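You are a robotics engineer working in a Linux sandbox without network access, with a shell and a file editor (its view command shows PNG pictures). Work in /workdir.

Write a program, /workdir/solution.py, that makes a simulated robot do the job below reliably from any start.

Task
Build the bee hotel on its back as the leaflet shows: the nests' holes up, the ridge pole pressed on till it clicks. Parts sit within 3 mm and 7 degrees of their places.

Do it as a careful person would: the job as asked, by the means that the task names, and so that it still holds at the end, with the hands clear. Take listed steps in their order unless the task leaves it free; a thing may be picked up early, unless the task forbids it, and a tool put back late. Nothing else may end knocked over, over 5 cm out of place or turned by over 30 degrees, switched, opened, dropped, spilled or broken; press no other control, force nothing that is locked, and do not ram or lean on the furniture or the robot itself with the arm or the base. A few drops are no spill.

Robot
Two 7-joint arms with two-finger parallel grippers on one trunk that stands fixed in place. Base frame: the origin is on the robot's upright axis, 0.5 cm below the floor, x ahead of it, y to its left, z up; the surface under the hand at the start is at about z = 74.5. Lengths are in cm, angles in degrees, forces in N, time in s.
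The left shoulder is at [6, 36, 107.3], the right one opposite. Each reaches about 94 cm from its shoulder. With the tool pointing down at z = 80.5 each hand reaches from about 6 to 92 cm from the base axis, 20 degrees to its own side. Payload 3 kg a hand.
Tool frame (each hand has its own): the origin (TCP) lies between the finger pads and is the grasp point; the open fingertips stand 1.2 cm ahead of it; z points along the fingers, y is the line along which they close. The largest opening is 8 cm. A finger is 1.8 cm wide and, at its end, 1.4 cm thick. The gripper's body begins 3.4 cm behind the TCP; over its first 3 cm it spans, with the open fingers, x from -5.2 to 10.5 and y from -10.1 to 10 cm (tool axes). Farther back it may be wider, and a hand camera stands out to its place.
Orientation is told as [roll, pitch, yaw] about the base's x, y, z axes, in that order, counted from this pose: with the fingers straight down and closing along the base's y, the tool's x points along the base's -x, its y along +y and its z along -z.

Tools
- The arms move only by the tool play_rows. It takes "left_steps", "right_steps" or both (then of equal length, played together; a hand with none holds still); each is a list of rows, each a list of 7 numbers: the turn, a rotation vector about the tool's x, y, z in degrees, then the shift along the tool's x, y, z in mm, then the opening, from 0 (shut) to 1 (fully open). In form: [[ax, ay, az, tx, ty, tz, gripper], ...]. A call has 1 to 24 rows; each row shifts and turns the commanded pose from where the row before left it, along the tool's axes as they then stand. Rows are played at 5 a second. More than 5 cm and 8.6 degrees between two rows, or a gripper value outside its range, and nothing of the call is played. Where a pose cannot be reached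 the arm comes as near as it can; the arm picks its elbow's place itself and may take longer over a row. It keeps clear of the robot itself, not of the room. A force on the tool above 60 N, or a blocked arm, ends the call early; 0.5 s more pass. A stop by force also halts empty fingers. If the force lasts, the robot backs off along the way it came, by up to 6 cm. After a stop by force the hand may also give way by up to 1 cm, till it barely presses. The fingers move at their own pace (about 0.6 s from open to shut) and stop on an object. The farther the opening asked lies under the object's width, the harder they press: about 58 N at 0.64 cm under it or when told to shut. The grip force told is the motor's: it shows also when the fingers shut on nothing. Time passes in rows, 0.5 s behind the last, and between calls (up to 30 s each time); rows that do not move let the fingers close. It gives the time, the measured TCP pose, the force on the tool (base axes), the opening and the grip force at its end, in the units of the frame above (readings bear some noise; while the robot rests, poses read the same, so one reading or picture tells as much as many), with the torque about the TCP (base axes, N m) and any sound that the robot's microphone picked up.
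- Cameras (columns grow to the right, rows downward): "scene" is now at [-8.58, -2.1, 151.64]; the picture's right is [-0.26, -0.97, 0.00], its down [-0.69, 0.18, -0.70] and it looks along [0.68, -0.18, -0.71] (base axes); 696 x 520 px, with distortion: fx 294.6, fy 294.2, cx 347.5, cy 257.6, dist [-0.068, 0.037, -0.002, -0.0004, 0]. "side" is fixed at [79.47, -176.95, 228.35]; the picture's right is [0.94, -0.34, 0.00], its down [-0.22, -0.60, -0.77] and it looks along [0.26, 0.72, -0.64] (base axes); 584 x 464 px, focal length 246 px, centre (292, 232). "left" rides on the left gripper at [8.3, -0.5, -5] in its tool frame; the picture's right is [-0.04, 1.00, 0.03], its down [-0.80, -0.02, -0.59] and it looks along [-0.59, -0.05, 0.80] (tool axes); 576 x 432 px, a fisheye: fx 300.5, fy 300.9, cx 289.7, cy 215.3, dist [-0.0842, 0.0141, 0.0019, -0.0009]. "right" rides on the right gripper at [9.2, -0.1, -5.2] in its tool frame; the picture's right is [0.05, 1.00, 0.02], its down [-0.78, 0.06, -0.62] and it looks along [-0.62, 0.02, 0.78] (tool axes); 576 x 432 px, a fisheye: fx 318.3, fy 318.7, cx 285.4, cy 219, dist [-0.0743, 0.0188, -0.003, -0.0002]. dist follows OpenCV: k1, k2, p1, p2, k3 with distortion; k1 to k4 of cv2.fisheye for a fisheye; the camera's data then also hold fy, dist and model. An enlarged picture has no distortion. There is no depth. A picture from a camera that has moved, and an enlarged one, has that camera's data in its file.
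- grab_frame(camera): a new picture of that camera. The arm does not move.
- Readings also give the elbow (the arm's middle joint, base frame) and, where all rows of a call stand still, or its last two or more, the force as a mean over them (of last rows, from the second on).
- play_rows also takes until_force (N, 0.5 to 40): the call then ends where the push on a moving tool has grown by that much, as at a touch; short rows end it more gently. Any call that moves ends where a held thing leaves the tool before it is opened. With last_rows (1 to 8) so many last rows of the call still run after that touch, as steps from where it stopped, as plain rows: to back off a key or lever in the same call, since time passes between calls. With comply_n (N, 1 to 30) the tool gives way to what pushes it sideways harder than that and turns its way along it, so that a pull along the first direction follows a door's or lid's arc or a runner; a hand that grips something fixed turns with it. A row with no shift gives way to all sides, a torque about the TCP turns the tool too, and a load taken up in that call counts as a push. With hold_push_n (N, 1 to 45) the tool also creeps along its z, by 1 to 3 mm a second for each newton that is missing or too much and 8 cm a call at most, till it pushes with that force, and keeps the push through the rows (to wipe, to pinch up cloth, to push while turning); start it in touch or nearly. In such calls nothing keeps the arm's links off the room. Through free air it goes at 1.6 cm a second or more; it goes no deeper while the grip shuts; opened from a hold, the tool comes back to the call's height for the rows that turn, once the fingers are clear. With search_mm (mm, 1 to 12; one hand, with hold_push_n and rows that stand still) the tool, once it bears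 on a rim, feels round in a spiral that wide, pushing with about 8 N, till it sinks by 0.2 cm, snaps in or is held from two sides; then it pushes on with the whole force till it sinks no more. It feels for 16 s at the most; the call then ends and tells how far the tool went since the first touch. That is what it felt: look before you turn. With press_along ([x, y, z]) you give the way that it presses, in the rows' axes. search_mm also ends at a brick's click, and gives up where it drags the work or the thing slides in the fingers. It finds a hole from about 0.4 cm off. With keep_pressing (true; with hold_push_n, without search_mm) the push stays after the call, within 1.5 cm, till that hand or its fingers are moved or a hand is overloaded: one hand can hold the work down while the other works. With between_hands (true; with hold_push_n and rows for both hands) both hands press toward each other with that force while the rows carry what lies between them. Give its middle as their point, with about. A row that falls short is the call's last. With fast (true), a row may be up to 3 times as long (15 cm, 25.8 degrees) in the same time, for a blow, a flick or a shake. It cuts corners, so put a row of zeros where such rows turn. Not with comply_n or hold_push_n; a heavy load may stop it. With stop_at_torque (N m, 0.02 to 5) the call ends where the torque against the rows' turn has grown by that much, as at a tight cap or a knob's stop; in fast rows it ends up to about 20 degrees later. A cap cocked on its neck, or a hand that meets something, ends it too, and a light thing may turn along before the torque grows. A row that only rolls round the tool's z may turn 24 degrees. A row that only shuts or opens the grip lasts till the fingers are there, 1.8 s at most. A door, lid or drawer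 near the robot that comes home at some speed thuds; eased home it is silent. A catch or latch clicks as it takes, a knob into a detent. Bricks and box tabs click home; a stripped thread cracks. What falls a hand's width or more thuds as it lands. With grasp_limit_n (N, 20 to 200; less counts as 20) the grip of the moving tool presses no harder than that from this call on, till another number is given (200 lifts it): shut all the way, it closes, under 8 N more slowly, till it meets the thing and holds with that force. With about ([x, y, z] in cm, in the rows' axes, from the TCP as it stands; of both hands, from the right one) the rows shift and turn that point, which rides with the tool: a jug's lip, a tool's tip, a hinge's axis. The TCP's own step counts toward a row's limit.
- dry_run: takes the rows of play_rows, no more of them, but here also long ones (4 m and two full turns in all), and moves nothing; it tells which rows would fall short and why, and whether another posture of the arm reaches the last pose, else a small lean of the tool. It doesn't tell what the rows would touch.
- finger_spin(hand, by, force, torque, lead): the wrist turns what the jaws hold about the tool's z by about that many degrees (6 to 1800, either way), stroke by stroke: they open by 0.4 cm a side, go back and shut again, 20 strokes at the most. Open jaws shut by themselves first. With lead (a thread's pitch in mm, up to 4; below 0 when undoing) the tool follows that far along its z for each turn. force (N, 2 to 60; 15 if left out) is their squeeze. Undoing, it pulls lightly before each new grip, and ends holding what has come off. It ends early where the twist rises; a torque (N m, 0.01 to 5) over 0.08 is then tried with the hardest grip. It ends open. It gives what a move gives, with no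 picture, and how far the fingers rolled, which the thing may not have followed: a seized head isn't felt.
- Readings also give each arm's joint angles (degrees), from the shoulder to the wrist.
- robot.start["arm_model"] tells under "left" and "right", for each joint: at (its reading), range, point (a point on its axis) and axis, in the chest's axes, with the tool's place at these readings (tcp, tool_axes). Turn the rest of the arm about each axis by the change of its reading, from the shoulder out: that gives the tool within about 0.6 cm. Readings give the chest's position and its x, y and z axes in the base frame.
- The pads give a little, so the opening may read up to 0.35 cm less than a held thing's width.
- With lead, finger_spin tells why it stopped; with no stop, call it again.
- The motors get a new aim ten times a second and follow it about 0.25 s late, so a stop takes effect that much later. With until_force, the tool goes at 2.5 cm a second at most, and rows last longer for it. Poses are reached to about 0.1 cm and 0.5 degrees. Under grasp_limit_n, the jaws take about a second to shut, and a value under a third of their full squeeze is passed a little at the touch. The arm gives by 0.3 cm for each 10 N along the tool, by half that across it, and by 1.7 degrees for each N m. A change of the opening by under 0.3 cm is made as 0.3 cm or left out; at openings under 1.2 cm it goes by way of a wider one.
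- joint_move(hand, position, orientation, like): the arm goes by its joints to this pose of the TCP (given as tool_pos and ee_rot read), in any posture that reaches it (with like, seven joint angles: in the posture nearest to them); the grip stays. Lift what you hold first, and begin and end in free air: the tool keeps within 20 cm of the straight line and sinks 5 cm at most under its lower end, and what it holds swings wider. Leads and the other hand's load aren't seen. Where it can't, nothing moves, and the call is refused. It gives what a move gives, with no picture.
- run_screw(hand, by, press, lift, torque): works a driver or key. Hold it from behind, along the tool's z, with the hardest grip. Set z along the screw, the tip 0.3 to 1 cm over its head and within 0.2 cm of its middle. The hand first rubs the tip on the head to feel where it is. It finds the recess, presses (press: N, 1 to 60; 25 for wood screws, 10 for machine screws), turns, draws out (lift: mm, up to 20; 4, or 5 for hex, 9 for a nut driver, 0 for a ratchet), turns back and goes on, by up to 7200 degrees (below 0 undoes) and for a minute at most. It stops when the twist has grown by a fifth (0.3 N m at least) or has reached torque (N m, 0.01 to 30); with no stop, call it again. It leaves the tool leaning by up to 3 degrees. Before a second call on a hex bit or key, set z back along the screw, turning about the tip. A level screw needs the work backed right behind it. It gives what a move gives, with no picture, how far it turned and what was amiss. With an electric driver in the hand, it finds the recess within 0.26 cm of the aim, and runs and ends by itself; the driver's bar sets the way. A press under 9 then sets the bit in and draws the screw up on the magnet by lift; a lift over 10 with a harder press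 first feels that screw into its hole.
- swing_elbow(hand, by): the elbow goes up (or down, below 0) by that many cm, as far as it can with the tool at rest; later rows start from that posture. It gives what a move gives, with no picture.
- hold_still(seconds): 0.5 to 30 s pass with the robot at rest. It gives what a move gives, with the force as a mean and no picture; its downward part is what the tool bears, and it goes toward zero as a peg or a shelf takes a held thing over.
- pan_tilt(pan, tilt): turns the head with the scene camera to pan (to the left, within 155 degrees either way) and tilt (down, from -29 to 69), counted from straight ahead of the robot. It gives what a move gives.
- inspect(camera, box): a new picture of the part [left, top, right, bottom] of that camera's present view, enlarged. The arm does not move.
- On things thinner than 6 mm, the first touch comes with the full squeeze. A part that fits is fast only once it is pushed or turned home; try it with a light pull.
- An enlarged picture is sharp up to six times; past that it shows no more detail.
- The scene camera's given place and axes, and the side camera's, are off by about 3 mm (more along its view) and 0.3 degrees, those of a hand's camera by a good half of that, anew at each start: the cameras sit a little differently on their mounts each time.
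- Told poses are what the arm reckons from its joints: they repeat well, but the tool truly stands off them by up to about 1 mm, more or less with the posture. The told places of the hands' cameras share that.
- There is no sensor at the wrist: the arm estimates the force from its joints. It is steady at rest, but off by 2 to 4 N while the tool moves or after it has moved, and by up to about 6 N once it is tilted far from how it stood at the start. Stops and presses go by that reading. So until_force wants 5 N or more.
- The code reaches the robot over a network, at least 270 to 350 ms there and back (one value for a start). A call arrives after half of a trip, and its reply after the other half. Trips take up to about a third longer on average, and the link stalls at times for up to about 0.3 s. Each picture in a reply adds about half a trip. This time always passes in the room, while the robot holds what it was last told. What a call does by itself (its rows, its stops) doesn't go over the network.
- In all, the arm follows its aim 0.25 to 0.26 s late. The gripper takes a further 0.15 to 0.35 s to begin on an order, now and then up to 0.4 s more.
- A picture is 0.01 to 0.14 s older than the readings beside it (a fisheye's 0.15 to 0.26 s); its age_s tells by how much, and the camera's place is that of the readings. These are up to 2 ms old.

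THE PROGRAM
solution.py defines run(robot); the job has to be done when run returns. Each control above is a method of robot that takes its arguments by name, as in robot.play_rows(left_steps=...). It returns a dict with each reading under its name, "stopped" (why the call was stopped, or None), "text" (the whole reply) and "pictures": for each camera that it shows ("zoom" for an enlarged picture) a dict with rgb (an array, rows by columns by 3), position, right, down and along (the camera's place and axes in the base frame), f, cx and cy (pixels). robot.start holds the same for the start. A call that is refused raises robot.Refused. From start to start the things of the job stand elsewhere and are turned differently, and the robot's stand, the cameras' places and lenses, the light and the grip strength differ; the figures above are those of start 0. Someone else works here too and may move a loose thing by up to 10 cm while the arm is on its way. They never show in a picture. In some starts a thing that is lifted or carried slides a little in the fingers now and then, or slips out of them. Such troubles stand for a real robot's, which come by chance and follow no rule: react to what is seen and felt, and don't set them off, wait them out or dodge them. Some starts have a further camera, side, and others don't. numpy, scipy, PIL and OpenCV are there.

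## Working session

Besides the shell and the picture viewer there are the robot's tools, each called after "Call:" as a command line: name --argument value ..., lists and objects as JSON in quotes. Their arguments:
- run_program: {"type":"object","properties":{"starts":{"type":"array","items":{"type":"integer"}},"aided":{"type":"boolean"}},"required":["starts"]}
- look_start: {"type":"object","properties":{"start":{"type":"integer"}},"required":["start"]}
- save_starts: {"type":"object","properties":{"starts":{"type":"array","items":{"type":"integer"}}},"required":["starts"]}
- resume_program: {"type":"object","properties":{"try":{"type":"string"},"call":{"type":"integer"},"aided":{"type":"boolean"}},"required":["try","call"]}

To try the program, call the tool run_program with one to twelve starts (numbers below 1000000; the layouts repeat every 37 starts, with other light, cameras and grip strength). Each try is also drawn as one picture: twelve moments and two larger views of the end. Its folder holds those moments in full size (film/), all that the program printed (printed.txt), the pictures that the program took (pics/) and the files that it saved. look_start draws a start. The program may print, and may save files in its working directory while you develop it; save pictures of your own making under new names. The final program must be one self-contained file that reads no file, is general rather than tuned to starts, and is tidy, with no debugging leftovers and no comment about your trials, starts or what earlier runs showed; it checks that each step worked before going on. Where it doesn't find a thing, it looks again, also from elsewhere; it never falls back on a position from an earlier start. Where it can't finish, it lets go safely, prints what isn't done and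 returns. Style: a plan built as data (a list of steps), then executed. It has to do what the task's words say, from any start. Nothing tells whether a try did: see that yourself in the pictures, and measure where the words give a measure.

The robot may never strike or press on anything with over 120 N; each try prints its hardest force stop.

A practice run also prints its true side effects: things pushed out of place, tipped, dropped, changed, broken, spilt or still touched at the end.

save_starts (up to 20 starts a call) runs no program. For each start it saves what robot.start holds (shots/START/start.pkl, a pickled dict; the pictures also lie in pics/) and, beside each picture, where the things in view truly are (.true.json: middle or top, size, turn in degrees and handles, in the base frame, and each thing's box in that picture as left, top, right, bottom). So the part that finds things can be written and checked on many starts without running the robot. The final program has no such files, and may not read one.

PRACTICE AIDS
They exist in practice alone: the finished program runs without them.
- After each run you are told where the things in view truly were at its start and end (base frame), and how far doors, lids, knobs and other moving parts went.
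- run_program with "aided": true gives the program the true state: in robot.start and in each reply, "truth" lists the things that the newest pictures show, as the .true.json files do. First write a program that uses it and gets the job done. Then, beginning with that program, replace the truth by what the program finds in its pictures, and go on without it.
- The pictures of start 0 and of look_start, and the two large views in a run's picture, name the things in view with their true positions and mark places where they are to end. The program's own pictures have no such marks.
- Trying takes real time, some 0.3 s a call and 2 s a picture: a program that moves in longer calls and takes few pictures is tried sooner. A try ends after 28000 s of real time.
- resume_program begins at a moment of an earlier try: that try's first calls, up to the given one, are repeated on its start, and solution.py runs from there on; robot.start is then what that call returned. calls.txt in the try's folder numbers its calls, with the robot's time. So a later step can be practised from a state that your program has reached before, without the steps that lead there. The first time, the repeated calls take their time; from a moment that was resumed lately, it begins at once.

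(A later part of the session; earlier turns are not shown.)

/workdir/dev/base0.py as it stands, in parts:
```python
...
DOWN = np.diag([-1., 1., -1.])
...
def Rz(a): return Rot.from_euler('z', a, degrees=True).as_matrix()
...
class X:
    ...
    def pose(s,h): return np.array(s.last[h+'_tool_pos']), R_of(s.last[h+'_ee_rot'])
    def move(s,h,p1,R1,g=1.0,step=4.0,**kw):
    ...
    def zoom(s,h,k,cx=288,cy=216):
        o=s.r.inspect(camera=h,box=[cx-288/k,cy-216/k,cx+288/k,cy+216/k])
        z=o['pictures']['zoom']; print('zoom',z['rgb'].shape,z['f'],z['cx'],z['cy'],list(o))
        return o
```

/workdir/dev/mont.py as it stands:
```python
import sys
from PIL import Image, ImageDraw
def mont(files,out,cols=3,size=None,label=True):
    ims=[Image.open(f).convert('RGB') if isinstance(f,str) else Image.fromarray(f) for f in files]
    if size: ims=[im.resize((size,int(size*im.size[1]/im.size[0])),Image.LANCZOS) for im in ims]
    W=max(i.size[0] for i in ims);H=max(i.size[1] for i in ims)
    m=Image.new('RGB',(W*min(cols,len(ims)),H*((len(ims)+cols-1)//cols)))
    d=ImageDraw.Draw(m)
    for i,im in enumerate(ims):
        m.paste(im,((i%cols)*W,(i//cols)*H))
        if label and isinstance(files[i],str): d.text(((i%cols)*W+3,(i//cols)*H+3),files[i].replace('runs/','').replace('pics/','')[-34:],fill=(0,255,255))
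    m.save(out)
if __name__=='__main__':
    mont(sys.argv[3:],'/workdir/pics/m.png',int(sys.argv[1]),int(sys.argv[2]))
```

View /workdir/pics/m.png

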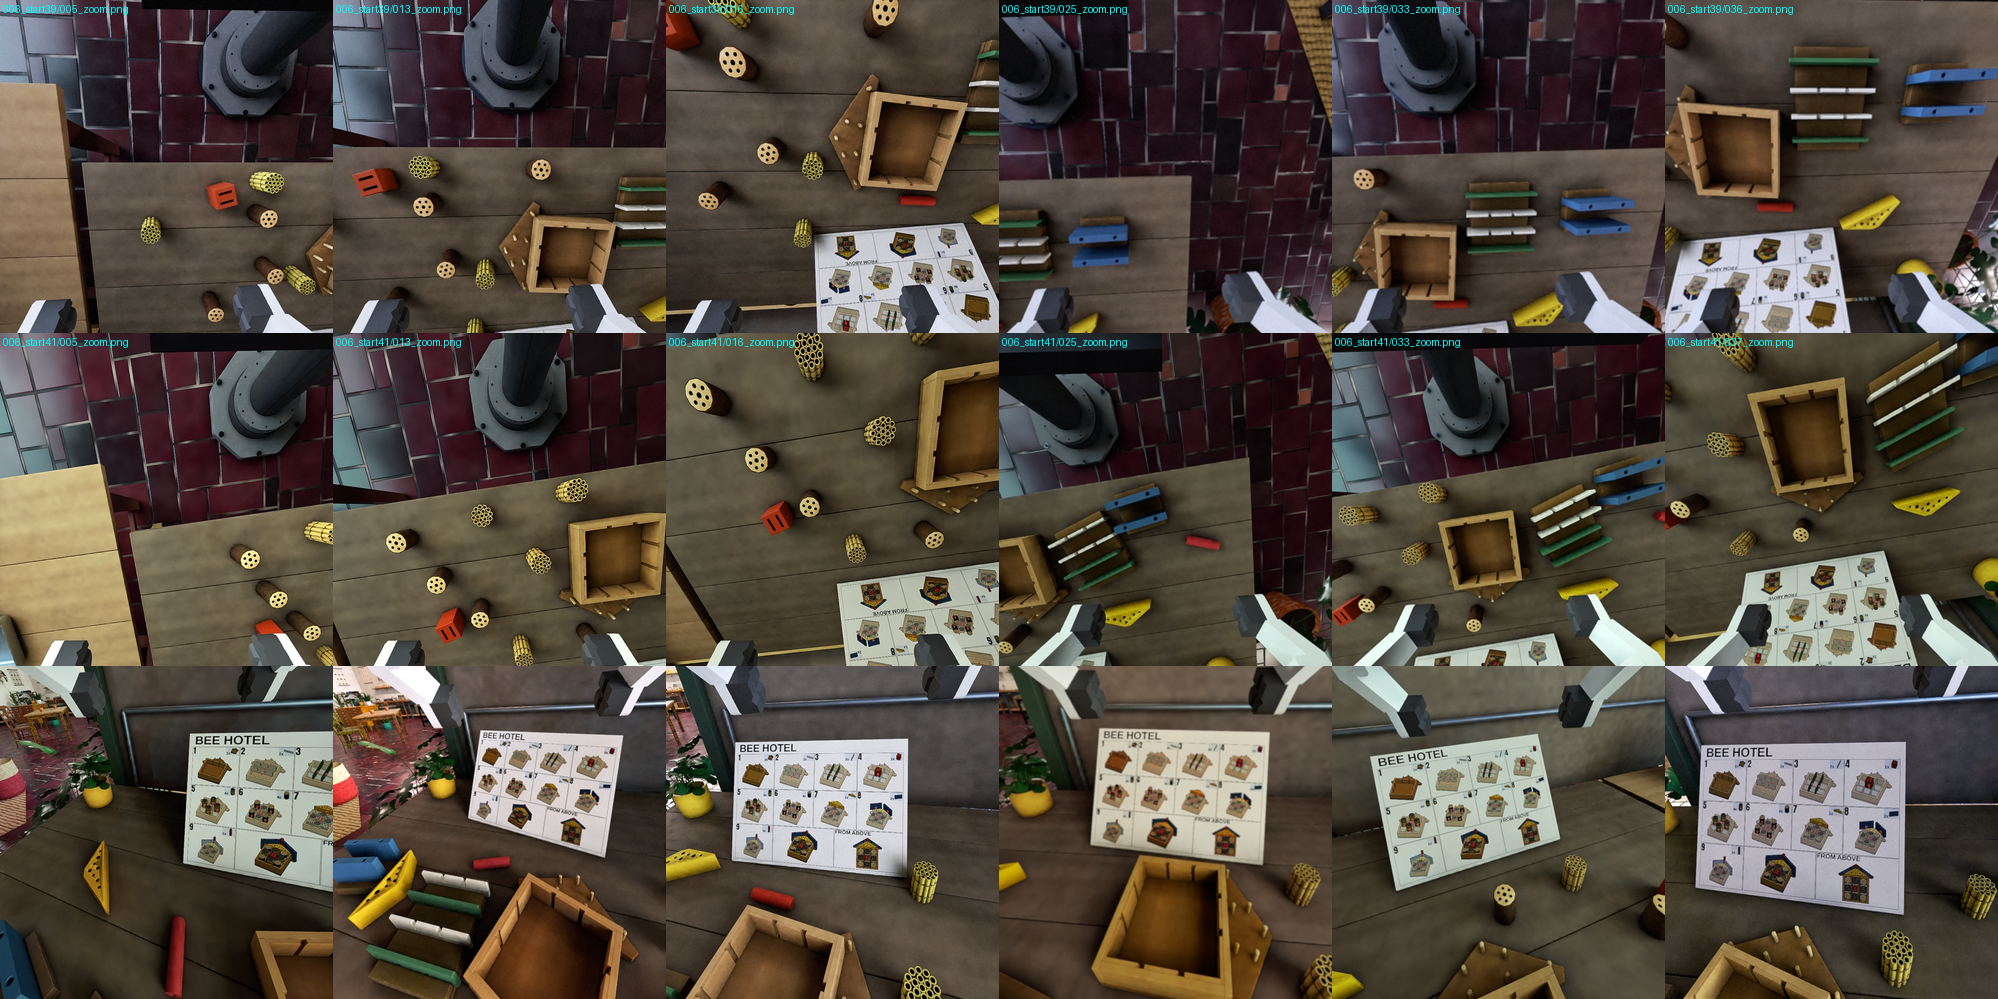

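```bash
cd /workdir; cat > dev/leaf.py <<'EOF'
import cv2,numpy as np,glob,pickle
f=sorted(glob.glob('runs/006_start42/pics/*zoom.png'))[4]
im=cv2.imread(f)[::-1,::-1].copy(); k=576/333
src=np.float32([[1701-1665,742-666],[1905-1665,742-666],[1903-1665,914-666],[1696-1665,887-666]])*k
W,H=400,280
ref=cv2.warpPerspective(im,cv2.getPerspectiveTransform(src,np.float32([[0,0],[W,0],[W,H],[0,H]])),(W,H))
sift=cv2.SIFT_create(contrastThreshold=.02); k0,d0=sift.detectAndCompute(cv2.GaussianBlur(ref,(0,0),1),None)
out=[]
for s in range(40):
    P=pickle.load(open(f'shots/{s}/start.pkl','rb'))['pictures']; best=(0,np.zeros_like(ref))
    for c in ('scene','left','right'):
        p=P[c]; im=p['rgb'][...,::-1].copy()
        if c!='scene':
            K=np.array([[p['f'],0,p['cx']],[0,p['fy'],p['cy']],[0,0,1]]); K2=np.array([[500,0,700],[0,500,350],[0,0,1.]])
            im=cv2.fisheye.undistortImage(im,K,p['dist'],Knew=K2,new_size=(1400,900))
        else: im=cv2.resize(im[80:380,150:520],None,fx=3,fy=3,interpolation=cv2.INTER_CUBIC)
        k1,d1=sift.detectAndCompute(im,None)
        m=[a for a,b in cv2.BFMatcher().knnMatch(d0,d1,k=2) if a.distance<.85*b.distance]
        if len(m)<8: continue
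        Hm,inl=cv2.findHomography(np.float32([k1[a.trainIdx].pt for a in m]),np.float32([k0[a.queryIdx].pt for a in m]),cv2.RANSAC,4)
        if Hm is not None and inl.sum()>best[0]: best=(inl.sum(),cv2.warpPerspective(im,Hm,(W,H)))
    o=best[1].astype(float); o=np.clip(o/np.maximum(np.median(o,(0,1)),1)*220,0,255).astype('uint8'); out.append(cv2.resize(o[30:],(250,156),interpolation=cv2.INTER_AREA))
cv2.imwrite('pics/m.png',np.vstack([np.hstack(out[i:i+8]) for i in range(0,40,8)]))
EOF
python3 dev/leaf.py
cat dev/base0.py | sed 's/^        print(.move.*$/        pass/' > solution.py; cat >> solution.py <<'EOF'
def run(robot):
    x=X(robot); h='right'
    def show(tag,o=None):
        o=o or x.last
        print(tag,o[h+'_tool_pos'],o[h+'_force'],o[h+'_torque'],o[h+'_opening'],o[h+'_grasp_force'],(o['stopped'] or '')[:60]); x.last=o
    def ax(a): a=np.radians(a); return np.array([np.cos(a),np.sin(a),0]),np.array([-np.sin(a),np.cos(a),0])
    x.move('left',[40,50,108],DOWN)
    ex,ey=ax(100); o=np.array([64.6,-27.9,74.53])-3.46*ey; U=np.array([0,0,1.])
    R=Rz(100)@DOWN; g=o+7.65*ey+5.0*U
    x.move(h,g+5*U,R,.4); show('free',robot.hold_still(seconds=1)); x.move(h,g,R,.4,step=1); x.move(h,g,R,0); show('grip',robot.hold_still(seconds=1))
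    x.move(h,g+9*U,R,0,step=1); show('lift',robot.hold_still(seconds=1)); robot.grab_frame(camera=h); robot.inspect(camera='scene',box=[300,170,420,290])
    g2=g+[6,6,0]; R2=Rz(60)@DOWN
    x.move(h,g2+9*U,R2,0,step=1); show('moved',robot.hold_still(seconds=1)); robot.grab_frame(camera=h)
    x.move(h,g2-.3*U,R2,0,step=.5,until_force=7); show('down')
    x.move(h,x.pose(h)[0],R2,.4); x.move(h,g2+12*U,R2,.4)
    ex,ey=ax(69); g=np.array([61.5,-1.9,79.2]); R=Rz(69)@DOWN
    x.move(h,g+12*U,R,.25); x.move(h,g,R,.25,step=1); x.move(h,g,R,0); show('div',robot.hold_still(seconds=1))
    x.move(h,g-1*ey,R,0,step=.2); show('rack pushed',robot.hold_still(seconds=1))
    robot.grab_frame(camera=h)
    x.move(h,x.pose(h)[0],R,.25); x.move(h,g+12*U,R,.25)
EOF
```

```text
(no output)
```

View /workdir/pics/m.png

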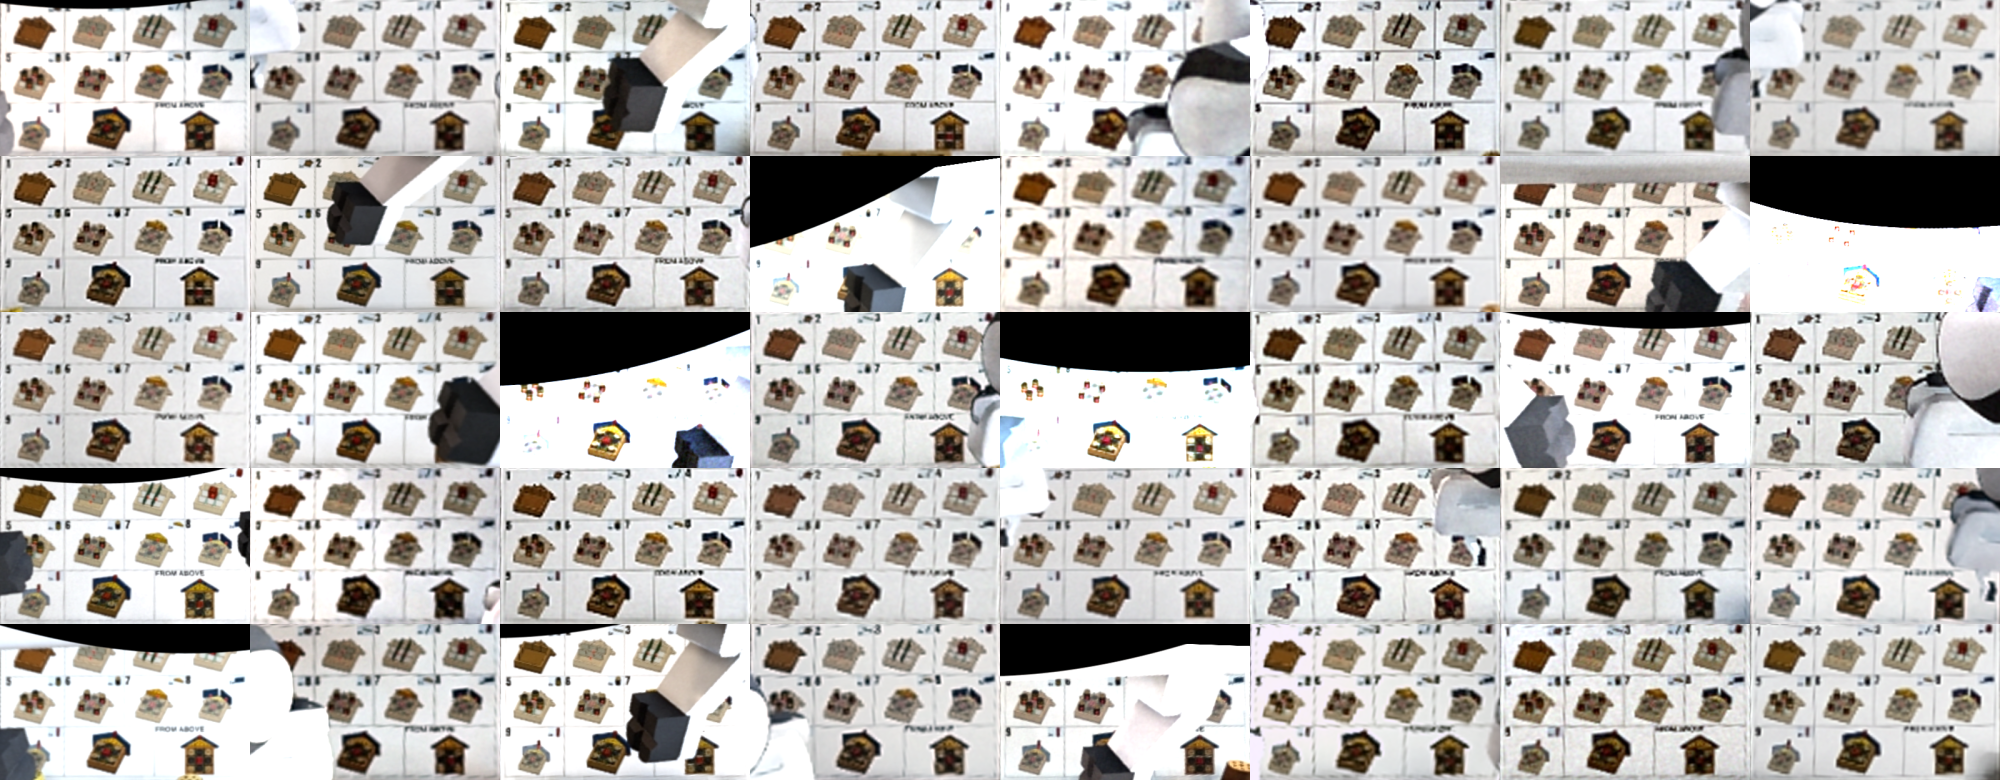

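Call:
run_program --starts '[0]'

```text
start 0: the program ran to its end; ended at 49 s after 25 calls; force stops 0; side effects: none; picture: runs/007_start0/film.png
truly, at the start (base frame, cm): bee hotel shell middle [64.6, -27.9, 77.4], turned 100.0 degrees; slotted divider middle [50.2, 2.4, 77.5], turned 69.0 degrees; slotted divider middle [54.0, 1.0, 77.5], turned 69.0 degrees; slotted divider middle [57.8, -0.5, 77.5], turned 69.0 degrees; slotted divider middle [61.5, -1.9, 77.5], turned 69.0 degrees; drilled log middle [44.5, -64.5, 77.7], turned -57.0 degrees; cane bundle middle [48.8, -13.3, 77.7], turned -7.0 degrees; drilled log middle [44.6, -28.7, 77.7], turned -12.0 degrees; cane bundle middle [73.8, -49.2, 77.7], turned -16.0 degrees; slotted nest block middle [46.7, -46.2, 77.7], turned -14.0 degrees; cane bundle middle [51.3, -36.5, 77.7], turned -16.0 degrees; drilled log middle [58.3, -43.3, 77.7], turned -16.0 degrees; cane bundle middle [55.5, -56.2, 77.7], turned 17.0 degrees; drilled log middle [64.0, -54.0, 77.7], turned -37.0 degrees; gable block middle [80.1, 11.7, 76.7], turned 29.0 degrees; roof board middle [60.9, 16.7, 79.1], turned -119.0 degrees
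truly, at the end (base frame, cm): bee hotel shell middle [70.1, -24.5, 77.4], turned 60.0 degrees; slotted divider middle [51.1, 2.2, 77.5], turned 69.0 degrees; slotted divider middle [54.9, 0.7, 77.5], turned 69.0 degrees; slotted divider middle [58.6, -0.7, 77.5], turned 69.0 degrees; slotted divider middle [62.5, -2.2, 77.5], turned 69.0 degrees; drilled log middle [44.5, -64.5, 77.7], turned -57.0 degrees; cane bundle middle [48.8, -13.3, 77.7], turned -7.0 degrees; drilled log middle [44.6, -28.7, 77.7], turned -12.0 degrees; cane bundle middle [73.8, -49.2, 77.7], turned -16.0 degrees; slotted nest block middle [46.7, -46.2, 77.7], turned -14.0 degrees; cane bundle middle [51.3, -36.5, 77.7], turned -16.0 degrees; drilled log middle [58.3, -43.3, 77.7], turned -16.0 degrees; cane bundle middle [55.5, -56.2, 77.7], turned 17.0 degrees; drilled log middle [64.0, -54.0, 77.7], turned -37.0 degrees; gable block middle [80.1, 11.7, 76.7], turned 29.0 degrees; roof board middle [60.9, 16.7, 79.1], turned -119.0 degrees
free [60.44, -28.66, 84.55] [-0.3, 0.4, 0.2] [-0.08, -0.03, -0.06] 3.25 0.1 
grip [60.52, -28.61, 79.52] [0.2, -0.3, 0.0] [-0.51, -0.12, -0.16] 1.2 58.0 
lift [60.46, -28.65, 88.52] [-0.6, 0.5, -11.2] [-0.05, 0.62, 0.03] 1.2 58.2 
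moved [66.48, -22.56, 88.56] [-1.3, -0.6, -11.5] [0.37, 0.38, -0.01] 1.2 58.9 
down [66.47, -22.52, 79.52] [-1.0, 0.5, -11.7] [0.43, 0.39, -0.01] 1.2 58.2 stopped in row 19 (right hand): the force on the tool change
div [61.46, -1.93, 79.19] [-0.3, 0.1, 0.4] [-0.09, -0.02, -0.17] 0.5 57.9 
rack pushed [62.48, -2.25, 79.22] [-1.2, 0.2, 0.8] [-0.07, -0.22, -0.11] 0.5 58.1
```

```bash
cd /workdir
cd runs/007_start0/pics; python3 /workdir/dev/mont.py 4 480 $(ls *right.png | tail -3) *zoom.png
```

```text
(no output)
```

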